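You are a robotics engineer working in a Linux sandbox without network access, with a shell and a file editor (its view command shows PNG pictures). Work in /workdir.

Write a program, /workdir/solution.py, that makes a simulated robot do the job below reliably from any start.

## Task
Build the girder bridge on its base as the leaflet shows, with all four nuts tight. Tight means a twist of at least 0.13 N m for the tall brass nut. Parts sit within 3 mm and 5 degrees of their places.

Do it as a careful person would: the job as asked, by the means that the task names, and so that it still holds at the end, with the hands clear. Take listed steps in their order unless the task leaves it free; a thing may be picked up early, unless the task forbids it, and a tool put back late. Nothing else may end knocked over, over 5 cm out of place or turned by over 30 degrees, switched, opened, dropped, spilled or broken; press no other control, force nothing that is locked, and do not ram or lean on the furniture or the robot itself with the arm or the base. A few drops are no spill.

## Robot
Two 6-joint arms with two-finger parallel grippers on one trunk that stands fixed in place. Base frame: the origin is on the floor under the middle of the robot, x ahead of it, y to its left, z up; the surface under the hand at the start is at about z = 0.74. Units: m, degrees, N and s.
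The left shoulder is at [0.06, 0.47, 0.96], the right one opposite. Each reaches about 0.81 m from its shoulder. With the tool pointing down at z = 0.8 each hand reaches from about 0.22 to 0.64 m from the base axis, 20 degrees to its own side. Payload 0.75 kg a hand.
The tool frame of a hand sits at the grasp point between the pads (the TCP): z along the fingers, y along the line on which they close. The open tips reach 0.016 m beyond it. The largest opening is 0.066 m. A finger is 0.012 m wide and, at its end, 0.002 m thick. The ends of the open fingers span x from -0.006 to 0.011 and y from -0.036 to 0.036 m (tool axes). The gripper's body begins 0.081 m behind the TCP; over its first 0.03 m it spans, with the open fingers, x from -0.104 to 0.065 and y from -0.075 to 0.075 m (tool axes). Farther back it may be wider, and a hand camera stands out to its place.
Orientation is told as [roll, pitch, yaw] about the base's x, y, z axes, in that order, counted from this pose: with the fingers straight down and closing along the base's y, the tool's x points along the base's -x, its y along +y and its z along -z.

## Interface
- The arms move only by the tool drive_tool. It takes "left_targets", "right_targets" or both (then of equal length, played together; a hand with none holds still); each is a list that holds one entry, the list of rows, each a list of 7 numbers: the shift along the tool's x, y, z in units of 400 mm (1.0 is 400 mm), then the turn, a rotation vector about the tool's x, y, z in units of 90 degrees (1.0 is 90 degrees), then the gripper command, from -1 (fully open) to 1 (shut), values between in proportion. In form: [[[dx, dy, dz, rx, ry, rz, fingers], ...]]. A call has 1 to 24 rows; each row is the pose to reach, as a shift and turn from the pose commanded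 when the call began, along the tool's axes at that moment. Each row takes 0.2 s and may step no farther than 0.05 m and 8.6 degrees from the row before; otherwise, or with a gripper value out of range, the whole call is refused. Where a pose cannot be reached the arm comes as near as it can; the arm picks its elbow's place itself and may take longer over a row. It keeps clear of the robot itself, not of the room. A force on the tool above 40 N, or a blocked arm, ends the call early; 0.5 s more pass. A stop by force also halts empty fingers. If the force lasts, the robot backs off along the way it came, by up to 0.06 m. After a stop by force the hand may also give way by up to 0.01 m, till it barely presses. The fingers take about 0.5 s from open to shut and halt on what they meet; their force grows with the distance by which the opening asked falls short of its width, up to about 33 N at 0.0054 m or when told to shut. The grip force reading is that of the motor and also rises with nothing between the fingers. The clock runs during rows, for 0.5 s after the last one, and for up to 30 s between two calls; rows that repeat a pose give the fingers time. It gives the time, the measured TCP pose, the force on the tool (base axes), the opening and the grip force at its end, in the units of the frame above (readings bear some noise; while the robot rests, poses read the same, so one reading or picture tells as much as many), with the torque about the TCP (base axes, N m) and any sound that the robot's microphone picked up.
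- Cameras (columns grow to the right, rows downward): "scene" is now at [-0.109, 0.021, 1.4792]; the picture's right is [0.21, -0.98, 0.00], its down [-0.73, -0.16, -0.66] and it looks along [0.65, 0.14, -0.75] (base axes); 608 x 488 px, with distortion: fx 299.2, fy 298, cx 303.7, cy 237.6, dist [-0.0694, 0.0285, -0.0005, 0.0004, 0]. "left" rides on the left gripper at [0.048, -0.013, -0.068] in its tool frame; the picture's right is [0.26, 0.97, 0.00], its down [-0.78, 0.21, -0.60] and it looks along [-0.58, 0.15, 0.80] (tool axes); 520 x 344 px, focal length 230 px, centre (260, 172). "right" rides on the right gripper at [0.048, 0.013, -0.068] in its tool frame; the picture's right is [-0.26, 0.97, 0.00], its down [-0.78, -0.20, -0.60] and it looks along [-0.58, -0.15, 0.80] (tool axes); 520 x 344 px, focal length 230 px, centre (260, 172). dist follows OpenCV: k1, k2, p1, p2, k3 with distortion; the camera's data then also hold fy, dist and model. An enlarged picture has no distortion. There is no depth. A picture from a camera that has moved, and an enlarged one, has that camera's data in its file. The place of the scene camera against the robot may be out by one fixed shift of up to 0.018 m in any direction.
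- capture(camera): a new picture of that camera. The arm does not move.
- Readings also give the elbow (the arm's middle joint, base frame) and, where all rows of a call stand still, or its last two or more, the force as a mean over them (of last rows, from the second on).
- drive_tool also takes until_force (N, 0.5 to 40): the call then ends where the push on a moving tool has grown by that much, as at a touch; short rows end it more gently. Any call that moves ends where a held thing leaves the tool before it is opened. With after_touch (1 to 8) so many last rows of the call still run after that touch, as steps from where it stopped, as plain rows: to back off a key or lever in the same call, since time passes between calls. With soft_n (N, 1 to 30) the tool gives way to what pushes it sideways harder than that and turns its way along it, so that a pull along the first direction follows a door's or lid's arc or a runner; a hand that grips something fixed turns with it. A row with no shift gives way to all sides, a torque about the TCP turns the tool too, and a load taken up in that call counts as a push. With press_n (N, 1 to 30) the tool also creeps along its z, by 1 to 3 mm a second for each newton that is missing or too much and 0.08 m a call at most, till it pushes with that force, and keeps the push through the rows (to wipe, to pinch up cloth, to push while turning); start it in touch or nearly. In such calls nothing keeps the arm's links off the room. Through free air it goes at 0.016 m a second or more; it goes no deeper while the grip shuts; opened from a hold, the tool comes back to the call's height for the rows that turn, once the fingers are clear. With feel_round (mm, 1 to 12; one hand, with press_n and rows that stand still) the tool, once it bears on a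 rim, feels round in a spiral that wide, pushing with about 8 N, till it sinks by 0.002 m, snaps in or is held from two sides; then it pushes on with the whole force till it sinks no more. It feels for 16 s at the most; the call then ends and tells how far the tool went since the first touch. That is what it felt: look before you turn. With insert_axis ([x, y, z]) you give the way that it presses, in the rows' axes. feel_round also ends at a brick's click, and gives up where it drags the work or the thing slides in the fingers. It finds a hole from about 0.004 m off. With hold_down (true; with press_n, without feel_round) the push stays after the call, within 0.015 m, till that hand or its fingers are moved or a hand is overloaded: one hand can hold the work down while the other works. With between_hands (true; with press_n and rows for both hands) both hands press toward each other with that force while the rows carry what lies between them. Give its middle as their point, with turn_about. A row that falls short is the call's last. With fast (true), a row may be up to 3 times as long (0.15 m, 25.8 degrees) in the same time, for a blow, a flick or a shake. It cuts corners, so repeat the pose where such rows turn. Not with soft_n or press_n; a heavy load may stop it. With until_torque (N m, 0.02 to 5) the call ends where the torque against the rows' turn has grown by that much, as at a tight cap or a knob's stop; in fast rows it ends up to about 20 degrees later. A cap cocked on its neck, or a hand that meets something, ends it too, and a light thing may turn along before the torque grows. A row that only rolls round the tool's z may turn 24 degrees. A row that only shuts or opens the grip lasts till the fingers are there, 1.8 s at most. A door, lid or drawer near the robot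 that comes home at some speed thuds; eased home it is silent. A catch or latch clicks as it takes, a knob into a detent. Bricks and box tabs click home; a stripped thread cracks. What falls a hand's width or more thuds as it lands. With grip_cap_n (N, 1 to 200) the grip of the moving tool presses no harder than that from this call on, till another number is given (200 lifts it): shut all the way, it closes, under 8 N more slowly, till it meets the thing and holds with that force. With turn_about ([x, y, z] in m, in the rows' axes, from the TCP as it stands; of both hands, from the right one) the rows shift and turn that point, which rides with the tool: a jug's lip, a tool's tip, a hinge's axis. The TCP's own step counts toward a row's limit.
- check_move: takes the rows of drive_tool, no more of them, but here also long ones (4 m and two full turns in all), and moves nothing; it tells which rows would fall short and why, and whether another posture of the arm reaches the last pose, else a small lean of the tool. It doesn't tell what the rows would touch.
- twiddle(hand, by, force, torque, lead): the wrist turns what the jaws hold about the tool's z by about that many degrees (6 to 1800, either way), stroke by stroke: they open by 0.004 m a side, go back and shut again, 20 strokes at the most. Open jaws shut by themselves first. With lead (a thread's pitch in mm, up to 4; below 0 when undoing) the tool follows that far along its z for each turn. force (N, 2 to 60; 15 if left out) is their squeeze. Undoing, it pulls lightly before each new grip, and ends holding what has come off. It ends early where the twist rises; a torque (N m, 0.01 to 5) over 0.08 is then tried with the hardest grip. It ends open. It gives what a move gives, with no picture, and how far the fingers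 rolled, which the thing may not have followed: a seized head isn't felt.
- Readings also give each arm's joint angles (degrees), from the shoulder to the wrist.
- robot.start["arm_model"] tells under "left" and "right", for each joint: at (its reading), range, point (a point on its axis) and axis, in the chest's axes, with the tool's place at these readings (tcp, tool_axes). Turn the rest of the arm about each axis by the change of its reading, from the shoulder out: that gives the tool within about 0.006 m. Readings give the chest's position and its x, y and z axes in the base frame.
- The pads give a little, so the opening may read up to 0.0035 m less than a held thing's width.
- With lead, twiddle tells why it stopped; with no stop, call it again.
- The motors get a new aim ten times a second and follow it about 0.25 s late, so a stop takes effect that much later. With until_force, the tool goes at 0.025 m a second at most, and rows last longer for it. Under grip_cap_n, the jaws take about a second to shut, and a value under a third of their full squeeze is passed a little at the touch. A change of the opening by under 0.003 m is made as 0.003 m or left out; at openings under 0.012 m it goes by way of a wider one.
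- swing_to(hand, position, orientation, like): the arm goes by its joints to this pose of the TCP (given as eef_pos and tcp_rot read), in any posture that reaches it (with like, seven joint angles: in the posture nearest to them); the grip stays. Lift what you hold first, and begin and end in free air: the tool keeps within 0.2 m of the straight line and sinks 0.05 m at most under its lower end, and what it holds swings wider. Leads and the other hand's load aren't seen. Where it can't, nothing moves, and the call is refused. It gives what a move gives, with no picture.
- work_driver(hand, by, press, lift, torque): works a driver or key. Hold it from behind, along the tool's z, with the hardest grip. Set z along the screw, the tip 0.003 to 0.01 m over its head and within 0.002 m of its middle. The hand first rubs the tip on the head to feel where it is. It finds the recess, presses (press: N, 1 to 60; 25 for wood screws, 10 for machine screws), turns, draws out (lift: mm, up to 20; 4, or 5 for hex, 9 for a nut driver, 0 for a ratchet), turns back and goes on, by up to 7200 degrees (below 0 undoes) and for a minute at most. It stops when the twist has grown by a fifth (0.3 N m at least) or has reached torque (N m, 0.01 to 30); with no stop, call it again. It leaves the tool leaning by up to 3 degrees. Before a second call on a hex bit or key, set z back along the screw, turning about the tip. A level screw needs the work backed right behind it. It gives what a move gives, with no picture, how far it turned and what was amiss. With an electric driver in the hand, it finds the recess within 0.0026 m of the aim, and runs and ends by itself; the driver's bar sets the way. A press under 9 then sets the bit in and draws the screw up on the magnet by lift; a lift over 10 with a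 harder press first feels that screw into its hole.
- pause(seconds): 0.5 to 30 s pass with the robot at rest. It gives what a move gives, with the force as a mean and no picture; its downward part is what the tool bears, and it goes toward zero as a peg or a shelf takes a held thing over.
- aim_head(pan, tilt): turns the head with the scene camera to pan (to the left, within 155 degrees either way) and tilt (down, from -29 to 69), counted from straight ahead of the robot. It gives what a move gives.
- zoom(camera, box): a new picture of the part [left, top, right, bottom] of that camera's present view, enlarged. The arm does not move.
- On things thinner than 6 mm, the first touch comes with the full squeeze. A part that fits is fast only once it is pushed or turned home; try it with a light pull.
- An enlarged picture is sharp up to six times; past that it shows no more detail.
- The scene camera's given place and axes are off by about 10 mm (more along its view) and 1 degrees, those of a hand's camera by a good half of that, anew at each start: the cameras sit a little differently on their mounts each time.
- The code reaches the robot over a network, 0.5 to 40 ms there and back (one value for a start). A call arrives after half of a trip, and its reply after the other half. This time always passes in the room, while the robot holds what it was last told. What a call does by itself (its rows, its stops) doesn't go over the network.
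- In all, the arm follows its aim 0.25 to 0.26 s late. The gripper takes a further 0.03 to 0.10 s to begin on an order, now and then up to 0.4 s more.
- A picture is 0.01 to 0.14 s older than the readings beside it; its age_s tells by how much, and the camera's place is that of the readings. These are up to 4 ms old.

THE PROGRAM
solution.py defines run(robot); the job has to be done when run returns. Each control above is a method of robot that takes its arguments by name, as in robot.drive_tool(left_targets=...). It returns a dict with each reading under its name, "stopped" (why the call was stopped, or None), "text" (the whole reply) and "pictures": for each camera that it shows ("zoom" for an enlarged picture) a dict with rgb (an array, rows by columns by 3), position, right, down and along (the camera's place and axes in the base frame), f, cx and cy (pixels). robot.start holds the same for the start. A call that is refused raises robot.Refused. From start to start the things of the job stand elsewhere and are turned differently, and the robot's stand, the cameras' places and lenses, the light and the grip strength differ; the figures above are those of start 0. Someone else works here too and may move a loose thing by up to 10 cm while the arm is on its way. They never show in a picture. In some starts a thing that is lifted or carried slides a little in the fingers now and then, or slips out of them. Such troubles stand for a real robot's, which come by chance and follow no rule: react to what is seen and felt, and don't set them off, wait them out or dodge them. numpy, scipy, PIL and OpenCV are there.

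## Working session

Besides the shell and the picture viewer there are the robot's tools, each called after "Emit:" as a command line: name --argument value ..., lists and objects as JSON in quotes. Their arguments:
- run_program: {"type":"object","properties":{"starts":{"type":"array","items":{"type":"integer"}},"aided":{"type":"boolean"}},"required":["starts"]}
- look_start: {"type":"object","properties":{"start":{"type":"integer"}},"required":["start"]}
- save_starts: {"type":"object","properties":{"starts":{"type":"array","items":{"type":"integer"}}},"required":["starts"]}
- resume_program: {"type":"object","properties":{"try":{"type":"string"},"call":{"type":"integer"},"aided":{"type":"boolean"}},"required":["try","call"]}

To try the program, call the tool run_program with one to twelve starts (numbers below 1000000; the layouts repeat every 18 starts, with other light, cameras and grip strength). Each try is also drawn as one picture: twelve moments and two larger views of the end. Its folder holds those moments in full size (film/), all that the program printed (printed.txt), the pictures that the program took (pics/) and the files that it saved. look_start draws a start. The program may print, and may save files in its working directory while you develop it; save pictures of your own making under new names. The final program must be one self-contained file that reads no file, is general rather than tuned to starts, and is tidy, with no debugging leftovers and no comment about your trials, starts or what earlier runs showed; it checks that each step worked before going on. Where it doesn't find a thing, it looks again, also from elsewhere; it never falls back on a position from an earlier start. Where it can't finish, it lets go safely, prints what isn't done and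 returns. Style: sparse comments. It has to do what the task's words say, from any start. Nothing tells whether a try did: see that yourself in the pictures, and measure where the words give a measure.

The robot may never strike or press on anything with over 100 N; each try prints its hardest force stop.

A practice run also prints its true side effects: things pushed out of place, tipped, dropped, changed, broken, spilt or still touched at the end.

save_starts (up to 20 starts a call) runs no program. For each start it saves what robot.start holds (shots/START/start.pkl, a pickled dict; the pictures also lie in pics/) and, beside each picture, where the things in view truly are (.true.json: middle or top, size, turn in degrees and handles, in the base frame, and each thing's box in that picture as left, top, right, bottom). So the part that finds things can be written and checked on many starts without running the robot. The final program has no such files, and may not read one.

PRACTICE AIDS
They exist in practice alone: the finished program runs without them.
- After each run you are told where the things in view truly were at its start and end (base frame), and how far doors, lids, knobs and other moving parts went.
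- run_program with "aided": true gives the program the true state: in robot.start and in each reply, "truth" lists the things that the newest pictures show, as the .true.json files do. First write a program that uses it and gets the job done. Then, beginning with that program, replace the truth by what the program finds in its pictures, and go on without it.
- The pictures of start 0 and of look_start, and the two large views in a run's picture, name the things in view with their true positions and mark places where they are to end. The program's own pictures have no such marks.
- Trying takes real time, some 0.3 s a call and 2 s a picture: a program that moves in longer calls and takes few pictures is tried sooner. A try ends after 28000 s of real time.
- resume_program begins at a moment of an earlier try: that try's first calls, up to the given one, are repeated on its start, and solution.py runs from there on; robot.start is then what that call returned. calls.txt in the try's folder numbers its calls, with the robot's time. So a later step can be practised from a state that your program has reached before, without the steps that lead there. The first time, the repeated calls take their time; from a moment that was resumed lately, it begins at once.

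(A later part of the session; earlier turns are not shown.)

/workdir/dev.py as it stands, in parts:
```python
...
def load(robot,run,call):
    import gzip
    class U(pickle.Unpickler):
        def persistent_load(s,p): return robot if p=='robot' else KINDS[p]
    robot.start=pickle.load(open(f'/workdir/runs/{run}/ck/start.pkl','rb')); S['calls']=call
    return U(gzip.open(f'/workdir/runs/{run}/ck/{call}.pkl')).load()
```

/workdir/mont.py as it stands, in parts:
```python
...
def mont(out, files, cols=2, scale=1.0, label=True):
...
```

```bash
cd /workdir; cat src/g_hands.py src/h_job.py dev.py solution.py build.sh
```

```text
# ---------------------------------------------------------------- taking a part, and putting it where it goes

PADS = pose(p=PAD)


def holes_miss(kind, at, goal):
    """How far a part's holes are, sideways, from where the goal has them; how far above; and the part's tilt."""
    d = apply(inv(goal) @ at, kind.holes) - kind.holes
    return np.linalg.norm(d[:, :2], axis=1).max(), d[:, 2].max(), np.arccos(min(goal[:3, 2] @ at[:3, 2], 1))


def surroundings(kind, at, margin):
    return apply(at, box(*zip(kind.shape.low - margin, kind.shape.high + margin)))


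class Hands:
    def __init__(self, room):
        self.room = room

    def screens(self, pic, but):
        return [(pic.fingers, [pic.tool], 1.5 * MM)] + self.room.screens(but)

    def built(self, but=None):
        """The base and its seated parts, as bodies to fit."""
        bodies = {part: (part.kind.shape, ['base', part.seat]) for part in self.room.seated() if part is not but}
        return {self.room.base: (BASE.shape, ['base']), **bodies}

    def locate(self, arm, part, search=(10, 7, 5, 3, 2, 1)):
        """Measures a loose part from the hand."""
        kind = part.kind
        pic = arm.look(surroundings(kind, part.at, (search[0] + 3) * MM))
        spread = sigma((10, 10, 1.2), (0.2, 0.2, 0.01 if kind.round else 10))
        fits = [fit([(pic, [pic.cam])], {part: (kind.shape, ['part'])}, self.screens(pic, [part]), {'part': part.at @ flat(0, 0, 0, turn * DEG)},
                    {'part': spread}, search) for turn in ((0, -20, 20) if kind is NUT and search[0] > 5 else (0,))]
        poses, _, seen = max(fits, key=lambda f: f[2][part])
        log('locate', kind.name, seen[part], offset(inv(part.at) @ poses['part']))  #DEV
        if seen[part] < 0.6:
            raise Trouble(f'the {kind.name} is not where it was')
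        part.at = flat(*poses['part'][:3, 3], heading(poses['part']))

    def take(self, move):
        """Picks the part up; False if it stands so differently that the grip has to be chosen anew."""
        arm, part, kind = move.arm, move.part, move.part.kind
        grip, width = kind.grips[move.grip], kind.widths[move.grip]
        part.at = planned = move.pick.at
        rise = kind.shape.high[2] + 8 * MM - apply(grip, np.array([(-0.0035, 0, 0.016), (0.0085, 0, 0.016)]))[:, 2].min()
        arm.travel(arm.joints(up(rise + 0.012) @ part.at @ grip), move.pick.opening)
        arm.bias = LAG
        for attempt in range(7):
            arm.stroke(up(rise) @ part.at @ grip)
            self.locate(arm, part, (10, 7, 5, 3, 2, 1) if attempt == 0 else (5, 3, 2, 1))
            change = offset(inv(planned) @ part.at)
            if np.linalg.norm(change[:2]) > 0.012 or abs(change[5]) > 8 * DEG:
                return False
            miss = offset(inv(up(rise) @ part.at @ grip @ PADS) @ arm.tool() @ PADS)
            aside = np.linalg.norm((apply(arm.tool(), PAD) - apply(part.at @ grip, PAD))[:2])
            log(' align', aside * 1e3, miss, arm.q[2] / DEG)  #DEV
            if aside < (1.2 + 0.25 * attempt) * MM and np.linalg.norm(miss[3:]) < 2 * DEG:
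                break
            arm.learn()
        else:
            raise Trouble(f'the {arm.name} hand does not settle over the {kind.name}')
        arm.sink((part.at @ grip)[2, 3], 3 * MM)
        miss = offset(inv(part.at @ grip @ PADS) @ arm.tool() @ PADS)
        log(' down', miss, (arm.tool() - part.at @ grip)[:3, 3] * 1e3)  #DEV
        if arm.tool()[2, 3] - (part.at @ grip)[2, 3] > 3.5 * MM:
            raise Trouble(f'the fingers do not get down round the {kind.name}')
        found = arm.set_fingers(0)
        log(' width', found * 1e3, width * 1e3, arm.reply[arm.name + '_grasp_force'])  #DEV
        if not -4.5 * MM < found - width < 3 * MM:
            arm.set_fingers(move.pick.opening)
            raise Trouble(f'the fingers shut on {found * 1000:.0f} mm, which is no {kind.name}')
        slide = inv(grip @ PADS) @ inv(part.at) @ arm.tool() @ PADS
        arm.grip = inv(grip @ PADS @ pose(spin(1, offset(slide)[4]), slide[:3, 3] * (1, 0, 1)) @ inv(PADS))
        arm.held, part.seat = part, None
        arm.shift(0.025, 4 * MM)
        self.inspect(arm, loosely=True)
        return True

    def inspect(self, arm, base=None, loosely=False):
        """Measures how the part sits in the fingers and, given its last pose, where the base stands."""
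        part, kind = arm.held, arm.held.kind
        points = surroundings(kind, arm.tool() @ arm.grip, (10 if loosely else 4) * MM)
        if base is not None:
            points = np.vstack([points, apply(arm.tool() @ arm.grip, kind.holes) - (0, 0, 0.03)])
        pictures = ([arm.look()] if base is not None else []) + [arm.look(points)]
        pic = pictures[-1]
        bodies = {part: (kind.shape, [pic.tool, PADS, 'slip', inv(PADS) @ arm.grip])}
        free = {'slip': sigma((3, 0.8, 3), (2, 8, 2))}
        if base is not None:
            bodies.update(self.built())
            free['base'] = sigma((4, 4, 1), (0.2, 0.2, 1.5))
        best = None
        for pivot, slide in [(0, 0)] + list(product((0, -12, 12, -25, 25, -40, 40), (0, 5))):
            start = {'slip': pose(spin(1, pivot * DEG), (0, 0, slide * MM)), 'base': base}
            search = (6, 4, 3, 2, 1, 0.6) if loosely or best else (3, 2, 1, 0.6)
            result = fit([(p, [p.cam]) for p in pictures], bodies, self.screens(pic, bodies), start, free, search)
            best = result if best is None or result[2][part] > best[2][part] + 0.03 else best
            if best[2][part] > 0.8:
                break
        poses, spread, seen = best
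        log(' inspect', [(t.kind.name[0], round(float(v), 2)) for t, v in seen.items() if v > 0], offset(poses['slip']), 'base', None if base is None else offset(inv(base) @ poses['base']))  #DEV
        if seen[part] < 0.5:
            raise Trouble(f'the {kind.name} is not to be seen in the fingers')
        arm.grip = PADS @ poses['slip'] @ inv(PADS) @ arm.grip
        if kind.round:  # a turn about its own axis cannot be seen
            arm.grip = arm.grip @ flat(0, 0, 0, np.arctan2(-arm.grip[1, 0], arm.grip[1, 1]))
        part.at = pic.tool @ arm.grip
        if base is not None:
            if max(seen[thing] for thing in self.built()) < 0.55:
                raise Trouble('the base is not where it was')
            self.room.set_base(flat(*poses['base'][:2, 3], TABLE, heading(poses['base'])))
        return poses['base']

    def release(self, arm, opening, rise):
        arm.set_fingers(opening)
        arm.held = None
        arm.shift(rise, 6 * MM)

    def set_down(self, move):
        arm, part, goal = move.arm, move.part, move.put.at
        arm.travel(arm.joints(up(0.022) @ goal @ inv(arm.grip)))
        arm.bias = LAG
        for _ in range(4):
            arm.stroke(up(0.01) @ goal @ inv(arm.grip))
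            self.inspect(arm)
            aside, _, tilt = holes_miss(part.kind, part.at, goal)
            if aside < 4 * MM and tilt < 1.5 * DEG:
                break
            arm.learn()
        lowest = apply(part.at, part.kind.shape.skin)[:, 2].min()
        left = arm.sink(arm.tool()[2, 3] - (lowest - goal[2, 3]) - 0.5 * MM)
        at = arm.tool() @ arm.grip
        log(' set down', left * 1e3, offset(inv(goal) @ at))  #DEV
        part.at = flat(*at[:2, 3], goal[2, 3], heading(at))
        self.release(arm, move.put.opening, 0.03)
        self.locate(arm, part)

    def thread(self, move):
        """Brings the held part's holes over their pins and lowers it till the pins are through them."""
        arm, part, kind = move.arm, move.part, move.part.kind
        base, depth = self.room.base.at, entry(kind, move.seat)
        seat = inv(base) @ move.put.at
        arm.travel(arm.joints(up(depth + HOVER + 0.012) @ base @ seat @ inv(arm.grip)))
        arm.bias = LAG
        for _ in range(4):
            for attempt in range(9):
                arm.stroke(up(depth + HOVER) @ base @ seat @ inv(arm.grip))
                base = self.inspect(arm, base, attempt == 0)
                aside, above, tilt = holes_miss(kind, part.at, base @ seat)
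                log(' over', aside * 1e3, (above - depth) * 1e3, tilt / DEG, (apply(inv(base @ seat) @ part.at, kind.holes) - kind.holes)[:, :2].ravel() * 1e3, arm.q[2] / DEG)  #DEV
                if aside < (0.6 + 0.08 * attempt) * MM and tilt < (1 + 0.1 * attempt) * DEG:
                    break
                arm.learn()
            aim = max(depth - 0.012, 0)
            arm.shift(aim - above)
            base = self.inspect(arm, base)
            aside, above, tilt = holes_miss(kind, part.at, base @ seat)
            log(' in', aside * 1e3, (above - depth) * 1e3, tilt / DEG, arm.reply[arm.name + '_ft_force'])  #DEV
            if aside < 1.5 * MM and above < min(aim + 5 * MM, depth - 3 * MM) and tilt < 4 * DEG:
                return base, above
            arm.shift(depth + HOVER + 0.005 - aim, 4 * MM)
        raise Trouble(f'the {kind.name} does not go over its pins')

    def seat(self, move):
        arm, part, kind = move.arm, move.part, move.part.kind
        base, above = self.thread(move)
        left = arm.sink(arm.tool()[2, 3] - above + min(move.put.drop, above) + 0.5 * MM, 4 * MM)
        log(' seat', left * 1e3, holes_miss(kind, arm.tool() @ arm.grip, base @ move.seat @ inv(move.seat) @ inv(self.room.base.at) @ move.put.at), arm.reply[arm.name + '_ft_force'])  #DEV
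        part.seat = move.seat
        self.release(arm, move.put.opening, 0.03)
        self.check(arm, part)

    def check(self, arm, part):
        """Makes sure that a part sits in its seat; if not, it counts as loose."""
        room, kind = self.room, part.kind
        seat, part.seat = part.seat, None
        pictures = [arm.look(), arm.look(surroundings(kind, room.base.at @ seat, 8 * MM))]
        bodies = {part: (kind.shape, ['base', seat, 'part']), **self.built()}
        free = {'part': sigma((1.5, 1.5, 5), (3, 3, 0.01 if kind.round else 2)), 'base': sigma((4, 4, 1), (0.2, 0.2, 1.5))}
        poses, _, seen = fit([(p, [p.cam]) for p in pictures], bodies, self.screens(pictures[0], bodies),
                             {'part': np.eye(4), 'base': room.base.at}, free, (6, 4, 3, 2, 1, 0.6))
        log(' check', seen[part], offset(poses['part']), 'base', seen[room.base], offset(inv(room.base.at) @ poses['base']))  #DEV
        room.set_base(flat(*poses['base'][:2, 3], TABLE, heading(poses['base'])))
        part.at = room.base.at @ seat @ poses['part']
        aside, above, tilt = holes_miss(kind, poses['part'], np.eye(4))
        if seen[part] < 0.55 or max(aside, abs(above)) > 2 * MM or tilt > 3.5 * DEG:
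            raise Trouble(f'the {kind.name} does not sit right')
        part.seat, part.at = seat, room.base.at @ seat


# ---------------------------------------------------------------- the job

class Job:
    def __init__(self, robot):
        self.robot, self.room = robot, Room()
        self.arms = [Arm(robot, self.room, name) for name in ('left', 'right')]
        self.planner, self.hands = Planner(self.room, self.arms), Hands(self.room)
        self.scene_cam = None

    def scene_picture(self):
        """The whole work area, pieced together from enlargements."""
        whole = self.robot.start['pictures']['scene']
        view, size = Picture(whole), np.array(whole['rgb'].shape[1::-1])
        uv = view.project(apply(inv(view.told), box((0.21, 0.86), (-0.66, 0.62), (TABLE + 0.02,))))
        low, high = np.maximum(uv.min(0), 0), np.minimum(uv.max(0), size)
        tile = size * whole['f'] / 1200
        corners = product(*[np.linspace(a, b - t, int(np.ceil((b - a) / (0.92 * t)))) for a, b, t in zip(low, high, tile)])
        return Picture(stitch([self.robot.zoom(camera='scene', box=[*map(float, c), *map(float, c + tile)])['pictures']['zoom'] for c in corners]))

    def missing(self, kind):
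        return len(kind.seats) - sum(part.kind is kind for part in self.room.parts)

    def survey(self):
        """Finds the base, the loose parts and the clutter afresh."""
        room = self.room
        for arm in self.arms:
            arm.park()
        pic = self.scene_picture()
        cam = room.find_base(pic, pic.told if self.scene_cam is None else self.scene_cam)
        room.parts = room.seated()
        for kind in (TRUSS, DECK, GIRDER, TIE, PIER, NUT):
            room.find_parts(pic, cam, kind, self.missing(kind))
        if self.scene_cam is None:
            cam = self.scene_cam = room.refine(pic, cam)
        room.map_clutter(pic, cam)
        log('survey', room.base.at[:2, 3] * 1e3, heading(room.base.at) / DEG, 'missing', [self.missing(k) for k in KIT])  #DEV

    def use(self, arm):
        for other in self.arms:
            if other is not arm:
                other.park()
        return arm

    def prepare(self):
        self.survey()
        for arm in self.arms:
            for pic in self.use(arm).calibrate():
                for kind in KIT:
                    self.room.find_parts(pic, pic.cam, kind, self.missing(kind), [(pic.fingers, pic.tool)])
            log('calibrated', arm.error[:6] / DEG, arm.error[6:12], arm.error[12:], 'missing', [self.missing(k) for k in KIT])  #DEV

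    def open_seats(self, kind):
        return [seat for seat in kind.seats if not any(part.kind is kind and np.allclose(part.seat, seat) for part in self.room.seated())]

    def carry(self, move):
        log(describe(move))  #DEV
        self.use(move.arm)
        if self.hands.take(move):
            if move.seat is None:
                self.hands.set_down(move)
            else:
                self.hands.seat(move)

    def step(self, kind):
        move = self.planner.to_seat(self.room.loose(kind), self.open_seats(kind))
        if move is None:
            raise Trouble(f'there is no way to bring a {kind.name} to its seat')
        self.carry(move)
"""Dev harness: logging, overlays, checkpoints."""
import os,sys,pickle,time,json,builtins,traceback
import numpy as np,cv2
import bridge
from bridge import *
np.set_printoptions(precision=1,suppress=True,linewidth=200)
S=dict(calls=0,clock=0,pics=0,n=0,t0=time.process_time())
def fmt(a):
    if isinstance(a,np.ndarray) and a.shape==(6,): return str(a*np.r_[[1e3]*3,[1/DEG]*3]) if np.abs(a[:3]).max()<0.2 and S.get('six',1) else str(a)
    if isinstance(a,(float,np.floating)): return f'{a:.2f}'
    if isinstance(a,tuple): return '('+' '.join(f'{v:.4f}' for v in a)+')'
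    return str(a)
def log(*a):
    with open('log.txt','a') as f: print(f"[{S['calls']} {S['clock']:.0f}s o{S['n']}]",*map(fmt,a),file=f)
def describe(m):
    k=m.part.kind; g=k.grips[m.grip]
    return f"MOVE {k.name} {m.arm.name[0]} lean {k.leans[m.grip]:.0f} pad {apply(g,PAD)*1e3} c {m.cost:.1f}={m.pick.cost:.1f}+{m.put.cost:.1f} drop {m.put.drop*1e3:.0f} {m.pick.at[:2,3]*1e3}->{m.put.at[:3,3]*1e3} {'SEAT' if m.seat is not None else ''}"
bridge.log=log; bridge.describe=describe
class Proxy:
    def __init__(s,r): s.r=r; s.start=r.start; s.Refused=r.Refused
    def __getattr__(s,n):
        f=getattr(s.r,n)
        def g(**k):
            r=f(**k); S['calls']+=1; S['clock']=r.get('clock',S['clock']); S['last']=r
            extra=[l for l in r['text'].split('\n') if l and not l.startswith(('clock','left_','right_','chest','head pan','left joints','right joints'))]
            if n not in('zoom','capture') and (r.get('stopped') or extra): log('!!',n,r.get('stopped'),extra)
            return r
        return g
def overlay(views,bodies,screens,poses):
    ims=[]
    for pic,mount in views:
        cam=chain(poses,mount); im=np.clip(pic.rgb,0,255).astype(np.uint8)[...,::-1].copy()
        pl={n:chain(poses,l) for n,(s,l) in bodies.items()}
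        bl=[(s,chain(poses,l),m) for s,l,m in screens]+[(bodies[n][0],T,-1e-4) for n,T in pl.items()]
        for n,(s,l) in bodies.items():
            i,uv,nn,o=visible(pic,cam,s,pl[n],bl,spacing=5)
            for (u,v),oo in zip(uv,o): cv2.circle(im,(int(u*16),int(v*16)),12,(255,0,255) if oo else (255,255,0),-1,cv2.LINE_AA,4)
        ims.append(im)
    h=max(i.shape[0] for i in ims); return np.hstack([np.pad(i,((0,h-i.shape[0]),(0,0),(0,0))) for i in ims])
_fit=bridge.fit
def fit(views,bodies,screens,poses,free,search):
    r=_fit(views,bodies,screens,poses,free,search)
    if views[0][0].size[0]<700 and 'camera' not in free and S.get('draw',1):
        os.makedirs('o',exist_ok=True); S['n']+=1; cv2.imwrite(f"o/{S['n']}.jpg",overlay(views,bodies,screens,r[0]),[1,80])
    return r
bridge.fit=fit
KINDS={k.name:k for k in KIT+(BASE,)}
class P(pickle.Pickler):
    def persistent_id(s,o): return 'robot' if isinstance(o,Proxy) else o.name if isinstance(o,Kind) else None
def save(job,tag=''):
    os.makedirs('ck',exist_ok=True); import gzip
    with gzip.open(f"ck/{S['calls']}.pkl",'wb',1) as f: P(f).dump(job)
    if not os.path.exists('ck/start.pkl'): pickle.dump(job.robot.start,open('ck/start.pkl','wb'))
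    log('CHECKPOINT',tag,'cpu',time.process_time()-S['t0'])
def load(robot,run,call):
    import gzip
    class U(pickle.Unpickler):
        def persistent_load(s,p): return robot if p=='robot' else KINDS[p]
    robot.start=pickle.load(open(f'/workdir/runs/{run}/ck/start.pkl','rb')); S['calls']=call
    return U(gzip.open(f'/workdir/runs/{run}/ck/{call}.pkl')).load()
import sys; sys.path.insert(0,'/workdir')
from dev import *
def run(robot):
    job=Job(Proxy(robot))
    try:
        job.prepare(); save(job)
        for kind in (PIER,GIRDER):
            while job.open_seats(kind):
                job.step(kind); save(job)
    except Exception:
        log(traceback.format_exc()); print(traceback.format_exc()[-300:])
#!/bin/bash
cd /workdir && cat src/*.py > bridge.py && python -m py_compile bridge.py
```

```bash
cd /workdir; cat runs/013_start0/log.txt | cut -c1-200 | head -60; echo ------; cat runs/013_start15/log.txt | cut -c1-200
```

```text
[14 4s o0] survey [531.2 -19.8] -90.11 missing [0, 0, 0, 0, 0, 0]
[46 58s o0] calibrated [-0.1 -0.6 -0.2  3.8 -3.3  0.8] [-8.5 11.6 -0.8  0.1  0.7  0.7] [ 2.  -7.7  1.4  0.1  0.2 -0.1] missing [0, 0, 0, 0, 0, 0]
[79 112s o0] calibrated [ 0.2 -0.6  0.5 -3.4 -0.5 -3.9] [ 3.   9.7 -1.3 -0.7  0.2  0.8] [ -0.2   0.8 -11.8   0.3   0.5  -0.2] missing [0, 0, 0, 0, 0, 0]
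[79 112s o0] CHECKPOINT  cpu 6.51
[79 112s o0] MOVE pier l lean -8 pad [-2.5  0.  21.9] c 0.1=0.0+0.1 drop 0 [560.  316.8]->[493.3  81.9 752. ] SEAT
[83 122s o1] locate pier 0.99 [ 2.4  2.4 -2.1  0.1  0.   0. ]
[83 122s o1]  align 8.76 [ 9.3 -2.1  5.5 -0.1  1.1  0.3] 78.43
[85 125s o2] locate pier 0.97 [ 0.2  0.1 -0.2  0.2  0.1 -0. ]
[85 125s o2]  align 3.17 [ 3.6  0.3  3.1 -0.2  0.4  0.3] 77.40
[87 128s o3] locate pier 1.00 [ 0.1 -0.1  0.   0.2  0.  -0. ]
[87 128s o3]  align 1.11 [ 0.9  0.8  1.1  0.1  0.2 -0.3] 76.84
[89 131s o3]  down [-1.3 -0.4 -0.2  0.1 -0.4 -0. ] [ 1.  -0.6  0.4]
[90 132s o3]  width 20.70 22.00 33.10
[92 134s o4]  inspect [('p', 1.0)] [-0.3  0.3  0.  -0.2 -0.8  0.1] base None
[96 141s o5]  inspect [('p', 1.0), ('b', 0.92)] [ 0.1 -0.  -0.1 -0.   0.  -0.1] base [-0.6  0.6  0.3 -0.2  0.2 -0.1]
[96 141s o5]  over 3.47 -1.29 0.39 [-3.5  0.3] 41.69
[99 144s o6]  inspect [('p', 1.0), ('b', 0.97)] [-0.   0.   0.   0.  -0.   0.1] base [ 0.  -0.5 -0.2 -0.2  0.  -0. ]
[99 144s o6]  over 2.88 -1.45 0.63 [-2.9  0.1] 39.98
[102 146s o7]  inspect [('p', 1.0), ('b', 0.97)] [ 0.  -0.  -0.  -0.  -0.  -0.2] base [-0.4 -0.6  0.2 -0.1  0.1  0. ]
[102 146s o7]  over 1.06 2.56 0.24 [-0.2  1. ] 38.34
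[105 149s o8]  inspect [('p', 1.0), ('b', 0.97)] [ 0.   0.  -0.   0.  -0.  -0.1] base [ 0.2  0.3  0.1 -0.1  0.  -0. ]
[105 149s o8]  over 2.27 -2.52 0.53 [-2.2 -0.5] 39.25
[108 152s o9]  inspect [('p', 1.0), ('b', 0.97)] [-0.7 -0.   0.1  0.6  0.4 -0. ] base [ 0.2 -0.1 -0.3 -0.   0.  -0. ]
[108 152s o9]  over 2.49 -2.20 1.14 [-2.2 -1.1] 39.27
[111 155s o10]  inspect [('p', 1.0), ('b', 0.98)] [ 0.   0.   0.  -0.  -0.  -0.1] base [ 0.2  0.6 -0.1  0.   0.  -0. ]
[111 155s o10]  over 3.79 -1.69 0.66 [-3.8  0. ] 40.78
[114 158s o11]  inspect [('p', 1.0), ('b', 0.98)] [-0.   0.   0.  -0.   0.  -0.3] base [-0.4 -0.4 -0.  -0.   0.   0.1]
[114 158s o11]  over 0.38 6.89 0.36 [0.4 0.1] 39.50
[117 160s o12]  inspect [('p', 1.0), ('b', 0.96)] [-0.  -0.  -0.  -0.   0.1 -0.2] base [ 0.3  0.5  0.1 -0.   0.  -0. ]
[117 160s o12]  in 1.67 -1.74 1.00 [9.7, -8.3, 7.8]
[121 165s o13]  inspect [('p', 1.0), ('b', 0.92)] [ 0.  -0.  -0.  -0.1  0.  -0. ] base [-0.1 -0.5 -0.1  0.   0.   0. ]
[121 165s o13]  over 0.65 6.82 0.23 [-0.4 -0.5] 39.83
[124 168s o14]  inspect [('p', 1.0), ('b', 0.98)] [ 0.   0.  -0.   0.  -0.1 -0.3] base [-0.1 -0.1  0.2 -0.  -0.  -0. ]
[124 168s o14]  over 1.32 6.42 0.15 [-1.3 -0.2] 40.19
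[127 170s o15]  inspect [('p', 1.0), ('b', 0.97)] [-0.  -0.   0.1 -0.  -0.  -0.3] base [ 0.1  0.1 -0.1 -0.   0.  -0. ]
[127 170s o15]  over 1.17 8.52 0.38 [-0.1 -1.2] 39.45
[130 173s o16]  inspect [('p', 1.0), ('b', 0.97)] [ 0.  -0.  -0.1 -0.1  0.  -0.5] base [-0.  -0.   0.3  0.  -0.   0. ]
[130 173s o16]  over 0.90 9.57 0.28 [-0.5 -0.7] 39.32
[133 176s o17]  inspect [('p', 0.99), ('b', 0.98)] [ 0.   0.  -0.   0.  -0.   0.1] base [-0.   0.3 -0.3  0.   0.  -0. ]
[133 176s o17]  over 2.42 2.31 0.09 [-2.4  0.5] 40.82
[136 179s o18]  inspect [('p', 1.0), ('b', 0.97)] [-0.  -0.   0.  -0.  -0.  -0.3] base [-0.2 -0.2  0.2  0.  -0.   0. ]
[136 179s o18]  over 0.61 9.54 0.27 [-0.4  0.4] 39.19
[139 182s o19]  inspect [('p', 1.0), ('b', 0.93)] [ 0.  -0.   0.  -0.1  0.  -0.2] base [ 0.2  0.  -0.  -0.  -0.  -0.1]
[139 182s o19]  in 0.38 -8.45 0.41 [1.1, -1.0, 2.9]
[140 187s o19]  seat -0.95 (0.0018 -0.0004 0.0076) [-3.1, 3.9, 2.7]
[144 190s o20]  check 0.98 [ 0.5  0.1 -0.   0.1  0.1 -0. ] base 0.89 [ 0.9  1.1  0.4 -0.1  0.1 -0.2]
[144 190s o20] CHECKPOINT  cpu 8.77
[144 190s o20] MOVE pier l lean -30 pad [-2.2  0.  27.8] c 1.2=0.0+0.1 drop 0 [623.7 134.8]->[571.2  81.1 752. ] SEAT
[147 197s o21] locate pier 1.00 [ 2.8  2.5 -3.1  0.1  0.  -0. ]
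[147 197s o21]  align 9.53 [12.7 -2.8  3.9 -0.   1.4  0.2] 56.68
[149 200s o22] locate pier 1.00 [0.3 0.2 0.1 0.1 0.  0. ]
[149 200s o22]  align 5.09 [ 7.7 -1.4  3.5  0.1  0.9  0.2] 55.14
[151 203s o23] locate pier 1.00 [0.1 0.1 0.2 0.1 0.  0. ]
[151 203s o23]  align 1.72 [ 3.2 -0.4  2.1 -0.2  0.5  0.3] 54.20
[153 206s o24] locate pier 1.00 [-0.1 -0.2 -0.2  0.1 -0.  -0. ]
[153 206s o24]  align 1.52 [ 0.2 -1.4  1.4  0.1 -0.1  0.1] 54.02
[155 208s o24]  down [-1.7 -0.6 -0.3 -0.1 -0.5  0.1] [ 0.6 -1.2  1.1]
[156 209s o24]  width 19.50 22.00 33.00
[158 211s o25]  inspect [('p', 0.98)] [-0.7  0.3 -0.1 -0.3 -0.   0.8] base None
[162 219s o26]  inspect [('p', 1.0), ('b', 0.77)] [ 0.1 -0.  -0.2  0.  -0.3  0.1] base [ 0.8 -0.1  0.2 -0.2  0.2 -0.1]
------
[10 3s o0] survey [ 524.4 -233.4] -89.70 missing [0, 0, 0, 0, 0, 1]
[40 45s o15] calibrated [ 0.1  0.2  0.2 -0.3 -0.4 -0.8] [-0.4 -6.1 -2.2  0.1 -0.4 -0.4] [ 3.7 -2.3 -3.1  0.1  0.1  0.2] missing [0, 0, 0, 0, 0, 0]
[73 100s o15] calibrated [-135.5  -68.6  -27.6   61.4   27.9  -77.5] [-5.1 -6.2 -2.8 -0.   0.1 -0.7] [-2.5  0.6 -0.3 -0.3  0.2 -0.1] missing [0, 0, 0, 0, 0, 0]
[73 100s o15] CHECKPOINT  cpu 5.60
[73 100s o15] MOVE pier r lean -38 pad [-2.   0.  27.7] c 2.2=0.0+0.3 drop 0 [350.7 177.1]->[ 561.9 -131.6  752. ] SEAT
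[77 112s o16] locate pier 0.99 [ 0.6 -2.7 -3.2  0.  -0.  -0. ]
[77 112s o16]  align 9.79 [17.8  1.7  7.3  0.3  2.3 -0.5] 41.94
[79 115s o17] locate pier 0.99 [ 0.   0.1  1.2  0.1 -0.1  0. ]
[79 115s o17]  align 3.75 [ 5.6  3.4  4.9 -0.1  0.2 -0.2] 40.74
[81 118s o18] locate pier 1.00 [-0.1  0.  -0.1  0.1 -0.1 -0. ]
[81 118s o18]  align 2.07 [ 3.6  1.5  2.4 -0.1  0.3 -0.2] 40.56
[83 120s o19] locate pier 1.00 [ 0.  -0.1 -0.   0.1 -0.1 -0. ]
[83 120s o19]  align 0.49 [ 0.5  0.5  0.8  0.2  0.  -0.1] 40.07
[85 123s o19]  down [ 0.7  0.7  0.3  0.2  0.3 -0.1] [-0.7  0.1 -0.6]
[86 124s o19]  width 19.10 22.00 32.90
[88 126s o20]  inspect [('p', 1.0)] [-3.1  0.1  1.5 -0.3  0.5  0.3] base None
[92 134s o21]  inspect [('p', 1.0), ('b', 0.17)] [-0.1  0.   0.   0.4 -0.9  0.2] base [ 0.2  0.1 -0.7 -0.1  0.  -0.1]
[92 134s o21] Traceback (most recent call last):
  File "solution.py", line 9, in run
    job.step(kind); save(job)
    ~~~~~~~~^^^^^^
  File "/workdir/bridge.py", line 1395, in step
    self.carry(move)
    ~~~~~~~~~~^^^^^^
  File "/workdir/bridge.py", line 1389, in carry
    self.hands.seat(move)
    ~~~~~~~~~~~~~~~^^^^^^
  File "/workdir/bridge.py", line 1303, in seat
    base, above = self.thread(move)
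                  ~~~~~~~~~~~^^^^^^
  File "/workdir/bridge.py", line 1285, in thread
    base = self.inspect(arm, base, attempt == 0)
  File "/workdir/bridge.py", line 1247, in inspect
    raise Trouble('the base is not where it was')
bridge.Trouble: the base is not where it was
```

```bash
cd /workdir; ls runs/013_start0 shots/0 shots/0/pics; python -c "
import json
t=json.load(open('shots/0/pics/000_scene.true.json')) if __import__('os').path.exists('shots/0/pics/000_scene.true.json') else None
import glob
for f in glob.glob('shots/0/**/*.true.json',recursive=True)[:3]:
    print(f); 
    t=json.load(open(f))
    for x in (t if isinstance(t,list) else t.get('things',t)): print(x)
" | cut -c1-250 | head -60
```

```text
runs/013_start0:
calls.txt
ck
film
film.png
log.txt
o
pics
printed.txt
solution.py

shots/0:
pics
start.pkl

shots/0/pics:
000_left.json
000_left.png
000_left.true.json
000_right.json
000_right.png
000_right.true.json
000_scene.json
000_scene.png
000_scene.true.json
shots/0/pics/000_scene.true.json
{'name': 'bridge base', 'centre': [0.528, -0.025, 0.798], 'size': [0.27, 0.116, 0.117], 'yaw': -90.0, 'tilt': 0, 'foot_top_z': [0.74, 0.857], 'box': [315, 206, 403, 265]}
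{'name': 'cream pier', 'centre': [0.651, 0.213, 0.758], 'size': [0.022, 0.022, 0.036], 'yaw': 172.0, 'tilt': 0, 'foot_top_z': [0.74, 0.776]}
{'name': 'cream pier', 'centre': [0.695, 0.276, 0.758], 'size': [0.022, 0.022, 0.036], 'yaw': -94.0, 'tilt': 0, 'foot_top_z': [0.74, 0.776]}
{'name': 'cream pier', 'centre': [0.559, 0.312, 0.758], 'size': [0.022, 0.022, 0.036], 'yaw': -140.0, 'tilt': 0, 'foot_top_z': [0.74, 0.776], 'box': [258, 213, 266, 225]}
{'name': 'cream pier', 'centre': [0.624, 0.13, 0.758], 'size': [0.022, 0.022, 0.036], 'yaw': 175.0, 'tilt': 0, 'foot_top_z': [0.74, 0.776]}
{'name': 'green cross girder', 'centre': [0.527, 0.168, 0.75], 'size': [0.102, 0.032, 0.021], 'yaw': 3.0, 'tilt': 0, 'foot_top_z': [0.74, 0.761], 'box': [293, 222, 308, 248]}
{'name': 'green cross girder', 'centre': [0.368, 0.154, 0.75], 'size': [0.102, 0.032, 0.021], 'yaw': -14.0, 'tilt': 0, 'foot_top_z': [0.74, 0.761], 'box': [281, 259, 306, 290]}
{'name': 'blue bridge deck', 'centre': [0.413, -0.025, 0.746], 'size': [0.241, 0.051, 0.012], 'yaw': -90.0, 'tilt': 0, 'foot_top_z': [0.74, 0.752], 'box': [314, 258, 398, 288]}
{'name': 'red side truss', 'centre': [0.352, -0.072, 0.77], 'size': [0.217, 0.016, 0.061], 'yaw': 83.0, 'tilt': 0, 'foot_top_z': [0.74, 0.801], 'box': [333, 272, 414, 306]}
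{'name': 'red side truss', 'centre': [0.284, 0.038, 0.77], 'size': [0.217, 0.016, 0.061], 'yaw': 91.0, 'tilt': 0, 'foot_top_z': [0.74, 0.801], 'box': [289, 290, 371, 316]}
{'name': 'yellow top tie', 'centre': [0.3, 0.303, 0.746], 'size': [0.095, 0.019, 0.012], 'yaw': -102.0, 'tilt': 0, 'foot_top_z': [0.74, 0.752], 'box': [224, 278, 254, 294]}
{'name': 'yellow top tie', 'centre': [0.406, 0.326, 0.746], 'size': [0.095, 0.019, 0.012], 'yaw': -105.0, 'tilt': 0, 'foot_top_z': [0.74, 0.752], 'box': [229, 249, 258, 264]}
{'name': 'yellow top tie', 'centre': [0.744, 0.364, 0.746], 'size': [0.095, 0.019, 0.012], 'yaw': 18.0, 'tilt': 0, 'foot_top_z': [0.74, 0.752]}
{'name': 'yellow top tie', 'centre': [0.351, 0.269, 0.746], 'size': [0.095, 0.019, 0.012], 'yaw': -88.0, 'tilt': 0, 'foot_top_z': [0.74, 0.752], 'box': [239, 268, 272, 278]}
{'name': 'tall brass nut', 'centre': [0.476, -0.239, 0.745], 'size': [0.013, 0.015, 0.01], 'yaw': 135.0, 'tilt': 0, 'foot_top_z': [0.74, 0.75], 'box': [425, 264, 431, 270]}
{'name': 'tall brass nut', 'centre': [0.542, -0.232, 0.745], 'size': [0.013, 0.015, 0.01], 'yaw': -141.0, 'tilt': 0, 'foot_top_z': [0.74, 0.75], 'box': [422, 247, 427, 253]}
shots/0/pics/000_right.true.json
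{'name': 'bridge base', 'centre': [0.528, -0.025, 0.798], 'size': [0.27, 0.116, 0.117], 'yaw': -90.0, 'tilt': 0, 'foot_top_z': [0.74, 0.857], 'box': [247, 118, 426, 229]}
{'name': 'cream pier', 'centre': [0.651, 0.213, 0.758], 'size': [0.022, 0.022, 0.036], 'yaw': 172.0, 'tilt': 0, 'foot_top_z': [0.74, 0.776]}
{'name': 'cream pier', 'centre': [0.695, 0.276, 0.758], 'size': [0.022, 0.022, 0.036], 'yaw': -94.0, 'tilt': 0, 'foot_top_z': [0.74, 0.776], 'box': [474, 213, 487, 226]}
{'name': 'cream pier', 'centre': [0.559, 0.312, 0.758], 'size': [0.022, 0.022, 0.036], 'yaw': -140.0, 'tilt': 0, 'foot_top_z': [0.74, 0.776]}
{'name': 'cream pier', 'centre': [0.624, 0.13, 0.758], 'size': [0.022, 0.022, 0.036], 'yaw': 175.0, 'tilt': 0, 'foot_top_z': [0.74, 0.776]}
{'name': 'green cross girder', 'centre': [0.527, 0.168, 0.75], 'size': [0.102, 0.032, 0.021], 'yaw': 3.0, 'tilt': 0, 'foot_top_z': [0.74, 0.761], 'box': [444, 114, 476, 134]}
{'name': 'green cross girder', 'centre': [0.368, 0.154, 0.75], 'size': [0.102, 0.032, 0.021], 'yaw': -14.0, 'tilt': 0, 'foot_top_z': [0.74, 0.761], 'box': [446, 0, 520, 83]}
{'name': 'blue bridge deck', 'centre': [0.413, -0.025, 0.746], 'size': [0.241, 0.051, 0.012], 'yaw': -90.0, 'tilt': 0, 'foot_top_z': [0.74, 0.752], 'box': [246, 61, 432, 122]}
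{'name': 'red side truss', 'centre': [0.352, -0.072, 0.77], 'size': [0.217, 0.016, 0.061], 'yaw': 83.0, 'tilt': 0, 'foot_top_z': [0.74, 0.801], 'box': [206, 43, 399, 70]}
{'name': 'red side truss', 'centre': [0.284, 0.038, 0.77], 'size': [0.217, 0.016, 0.061], 'yaw': 91.0, 'tilt': 0, 'foot_top_z': [0.74, 0.801]}
{'name': 'yellow top tie', 'centre': [0.3, 0.303, 0.746], 'size': [0.095, 0.019, 0.012], 'yaw': -102.0, 'tilt': 0, 'foot_top_z': [0.74, 0.752]}
{'name': 'yellow top tie', 'centre': [0.406, 0.326, 0.746], 'size': [0.095, 0.019, 0.012], 'yaw': -105.0, 'tilt': 0, 'foot_top_z': [0.74, 0.752]}
{'name': 'yellow top tie', 'centre': [0.744, 0.364, 0.746], 'size': [0.095, 0.019, 0.012], 'yaw': 18.0, 'tilt': 0, 'foot_top_z': [0.74, 0.752]}
{'name': 'yellow top tie', 'centre': [0.351, 0.269, 0.746], 'size': [0.095, 0.019, 0.012], 'yaw': -88.0, 'tilt': 0, 'foot_top_z': [0.74, 0.752]}
{'name': 'tall brass nut', 'centre': [0.476, -0.239, 0.745], 'size': [0.013, 0.015, 0.01], 'yaw': 135.0, 'tilt': 0, 'foot_top_z': [0.74, 0.75], 'box': [198, 141, 208, 151]}
{'name': 'tall brass nut', 'centre': [0.542, -0.232, 0.745], 'size': [0.013, 0.015, 0.01], 'yaw': -141.0, 'tilt': 0, 'foot_top_z': [0.74, 0.75], 'box': [213, 171, 222, 180]}
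shots/0/pics/000_left.true.json
{'name': 'bridge base', 'centre': [0.528, -0.025, 0.798], 'size': [0.27, 0.116, 0.117], 'yaw': -90.0, 'tilt': 0, 'foot_top_z': [0.74, 0.857], 'box': [35, 107, 233, 243]}
{'name': 'cream pier', 'centre': [0.651, 0.213, 0.758], 'size': [0.022, 0.022, 0.036], 'yaw': 172.0, 'tilt': 0, 'foot_top_z': [0.74, 0.776], 'box': [254, 235, 266, 256]}
{'name': 'cream pier', 'centre': [0.695, 0.276, 0.758], 'size': [0.022, 0.022, 0.036], 'yaw': -94.0, 'tilt': 0, 'foot_top_z': [0.74, 0.776], 'box': [276, 254, 286, 275]}
{'name': 'cream pier', 'centre': [0.559, 0.312, 0.758], 'size': [0.022, 0.022, 0.036], 'yaw': -140.0, 'tilt': 0, 'foot_top_z': [0.74, 0.776], 'box': [316, 218, 330, 240]}
{'name': 'cream pier', 'centre': [0.624, 0.13, 0.758], 'size': [0.022, 0.022, 0.036], 'yaw': 175.0, 'tilt': 0, 'foot_top_z': [0.74, 0.776], 'box': [217, 217, 231, 238]}
{'name': 'green cross girder', 'centre': [0.527, 0.168, 0.75], 'size': [0.102, 0.032, 0.021], 'yaw': 3.0, 'tilt': 0, 'foot_top_z': [0.74, 0.761], 'box': [243, 166, 273, 216]}
{'name': 'green cross girder', 'centre': [0.368, 0.154, 0.75], 'size': [0.102, 0.032, 0.021], 'yaw': -14.0, 'tilt': 0, 'foot_top_z': [0.74, 0.761], 'box': [252, 70, 311, 142]}
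{'name': 'blue bridge deck', 'centre': [0.413, -0.025, 0.746], 'size': [0.241, 0.051, 0.012], 'yaw': -90.0, 'tilt': 0, 'foot_top_z': [0.74, 0.752], 'box': [59, 53, 237, 140]}
{'name': 'red side truss', 'centre': [0.352, -0.072, 0.77], 'size': [0.217, 0.016, 0.061], 'yaw': 83.0, 'tilt': 0, 'foot_top_z': [0.74, 0.801], 'box': [0, 0, 200, 92]}
{'name': 'red side truss', 'centre': [0.284, 0.038, 0.77], 'size': [0.217, 0.016, 0.061], 'yaw': 91.0, 'tilt': 0, 'foot_top_z': [0.74, 0.801], 'box': [149, 0, 301, 49]}
{'name': 'yellow top tie', 'centre': [0.3, 0.303, 0.746], 'size': [0.095, 0.019, 0.012], 'yaw': -102.0, 'tilt': 0, 'foot_top_z': [0.74, 0.752], 'box': [367, 70, 429, 117]}
{'name': 'yellow top tie', 'centre': [0.406, 0.326, 0.746], 'size': [0.095, 0.019, 0.012], 'yaw': -105.0, 'tilt': 0, 'foot_top_z': [0.74, 0.752], 'box': [345, 143, 396, 179]}
{'name': 'yellow top tie', 'centre': [0.744, 0.364, 0.746], 'size': [0.095, 0.019, 0.012], 'yaw': 18.0, 'tilt': 0, 'foot_top_z': [0.74, 0.752], 'box': [302, 266, 314, 289]}
{'name': 'yellow top tie', 'centre': [0.351, 0.269, 0.746], 'size': [0.095, 0.019, 0.012], 'yaw': -88.0, 'tilt': 0, 'foot_top_z': [0.74, 0.752], 'box': [324, 106, 390, 135]}
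{'name': 'tall brass nut', 'centre': [0.476, -0.239, 0.745], 'size': [0.013, 0.015, 0.01], 'yaw': 135.0, 'tilt': 0, 'foot_top_z': [0.74, 0.75], 'box': [0, 89, 16, 100]}
{'name': 'tall brass nut', 'centre': [0.542, -0.232, 0.745], 'size': [0.013, 0.015, 0.01], 'yaw': -141.0, 'tilt': 0, 'foot_top_z': [0.74, 0.75], 'box': [17, 129, 32, 140]}
```

View /workdir/runs/013_start0/o/20.jpg

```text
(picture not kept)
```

View /workdir/runs/013_start15/o/21.jpg

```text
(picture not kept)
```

```bash
cd /workdir; ls runs/013_start0/pics | head -80 | tr '\n' ' '; cat mont.py; python -c "
from mont import mont
import glob
fs=sorted(glob.glob('runs/013_start0/pics/*_left.png'))[1:11]+sorted(glob.glob('runs/013_start0/pics/*_right.png'))[1:3]
print(fs)
mont('v/m.png',fs,3,1.0)"
```

```text
000_left.json 000_left.png 000_right.json 000_right.png 000_scene.json 000_scene.png 003_zoom.json 003_zoom.png 004_zoom.json 004_zoom.png 005_zoom.json 005_zoom.png 006_zoom.json 006_zoom.png 007_zoom.json 007_zoom.png 008_zoom.json 008_zoom.png 009_zoom.json 009_zoom.png 010_zoom.json 010_zoom.png 011_zoom.json 011_zoom.png 012_zoom.json 012_zoom.png 013_zoom.json 013_zoom.png 014_zoom.json 014_zoom.png 018_left.json 018_left.png 021_left.json 021_left.png 025_left.json 025_left.png 029_left.json 029_left.png 033_left.json 033_left.png 036_left.json 036_left.png 040_left.json 040_left.png 047_left.json 047_left.png 051_left.json 051_left.png 054_left.json 054_left.png 059_right.json 059_right.png 063_right.json 063_right.png 067_right.json 067_right.png 070_right.json 070_right.png 074_right.json 074_right.png 078_right.json 078_right.png 085_right.json 085_right.png 089_right.json 089_right.png 092_right.json 092_right.png 096_right.json 096_right.png 101_zoom.json 101_zoom.png 103_zoom.json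 103_zoom.png 106_zoom.json 106_zoom.png 111_zoom.json 111_zoom.png 115_left.json 115_left.png import sys, cv2, numpy as np
def mont(out, files, cols=2, scale=1.0, label=True):
    ims=[cv2.imread(f) if isinstance(f,str) else f for f in files]
    ims=[cv2.resize(i,None,fx=scale,fy=scale,interpolation=cv2.INTER_AREA if scale<1 else cv2.INTER_CUBIC) for i in ims]
    h=max(i.shape[0] for i in ims); w=max(i.shape[1] for i in ims)
    rows=(len(ims)+cols-1)//cols
    M=np.zeros((h*rows,w*cols,3),np.uint8)
    for k,i in enumerate(ims):
        y,x=(k//cols)*h,(k%cols)*w
        M[y:y+i.shape[0],x:x+i.shape[1]]=i
        if label and isinstance(files[k],str):
            cv2.putText(M,'/'.join(files[k].split('/')[-3::2])[-28:],(x+3,y+12),0,0.4,(0,255,255),1)
    cv2.imwrite(out,M)
if __name__=='__main__':
    mont(sys.argv[1], sys.argv[4:], int(sys.argv[2]), float(sys.argv[3]))
['runs/013_start0/pics/018_left.png', 'runs/013_start0/pics/021_left.png', 'runs/013_start0/pics/025_left.png', 'runs/013_start0/pics/029_left.png', 'runs/013_start0/pics/033_left.png', 'runs/013_start0/pics/036_left.png', 'runs/013_start0/pics/040_left.png', 'runs/013_start0/pics/047_left.png', 'runs/013_start0/pics/051_left.png', 'runs/013_start0/pics/054_left.png', 'runs/013_start0/pics/059_right.png', 'runs/013_start0/pics/063_right.png']
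```

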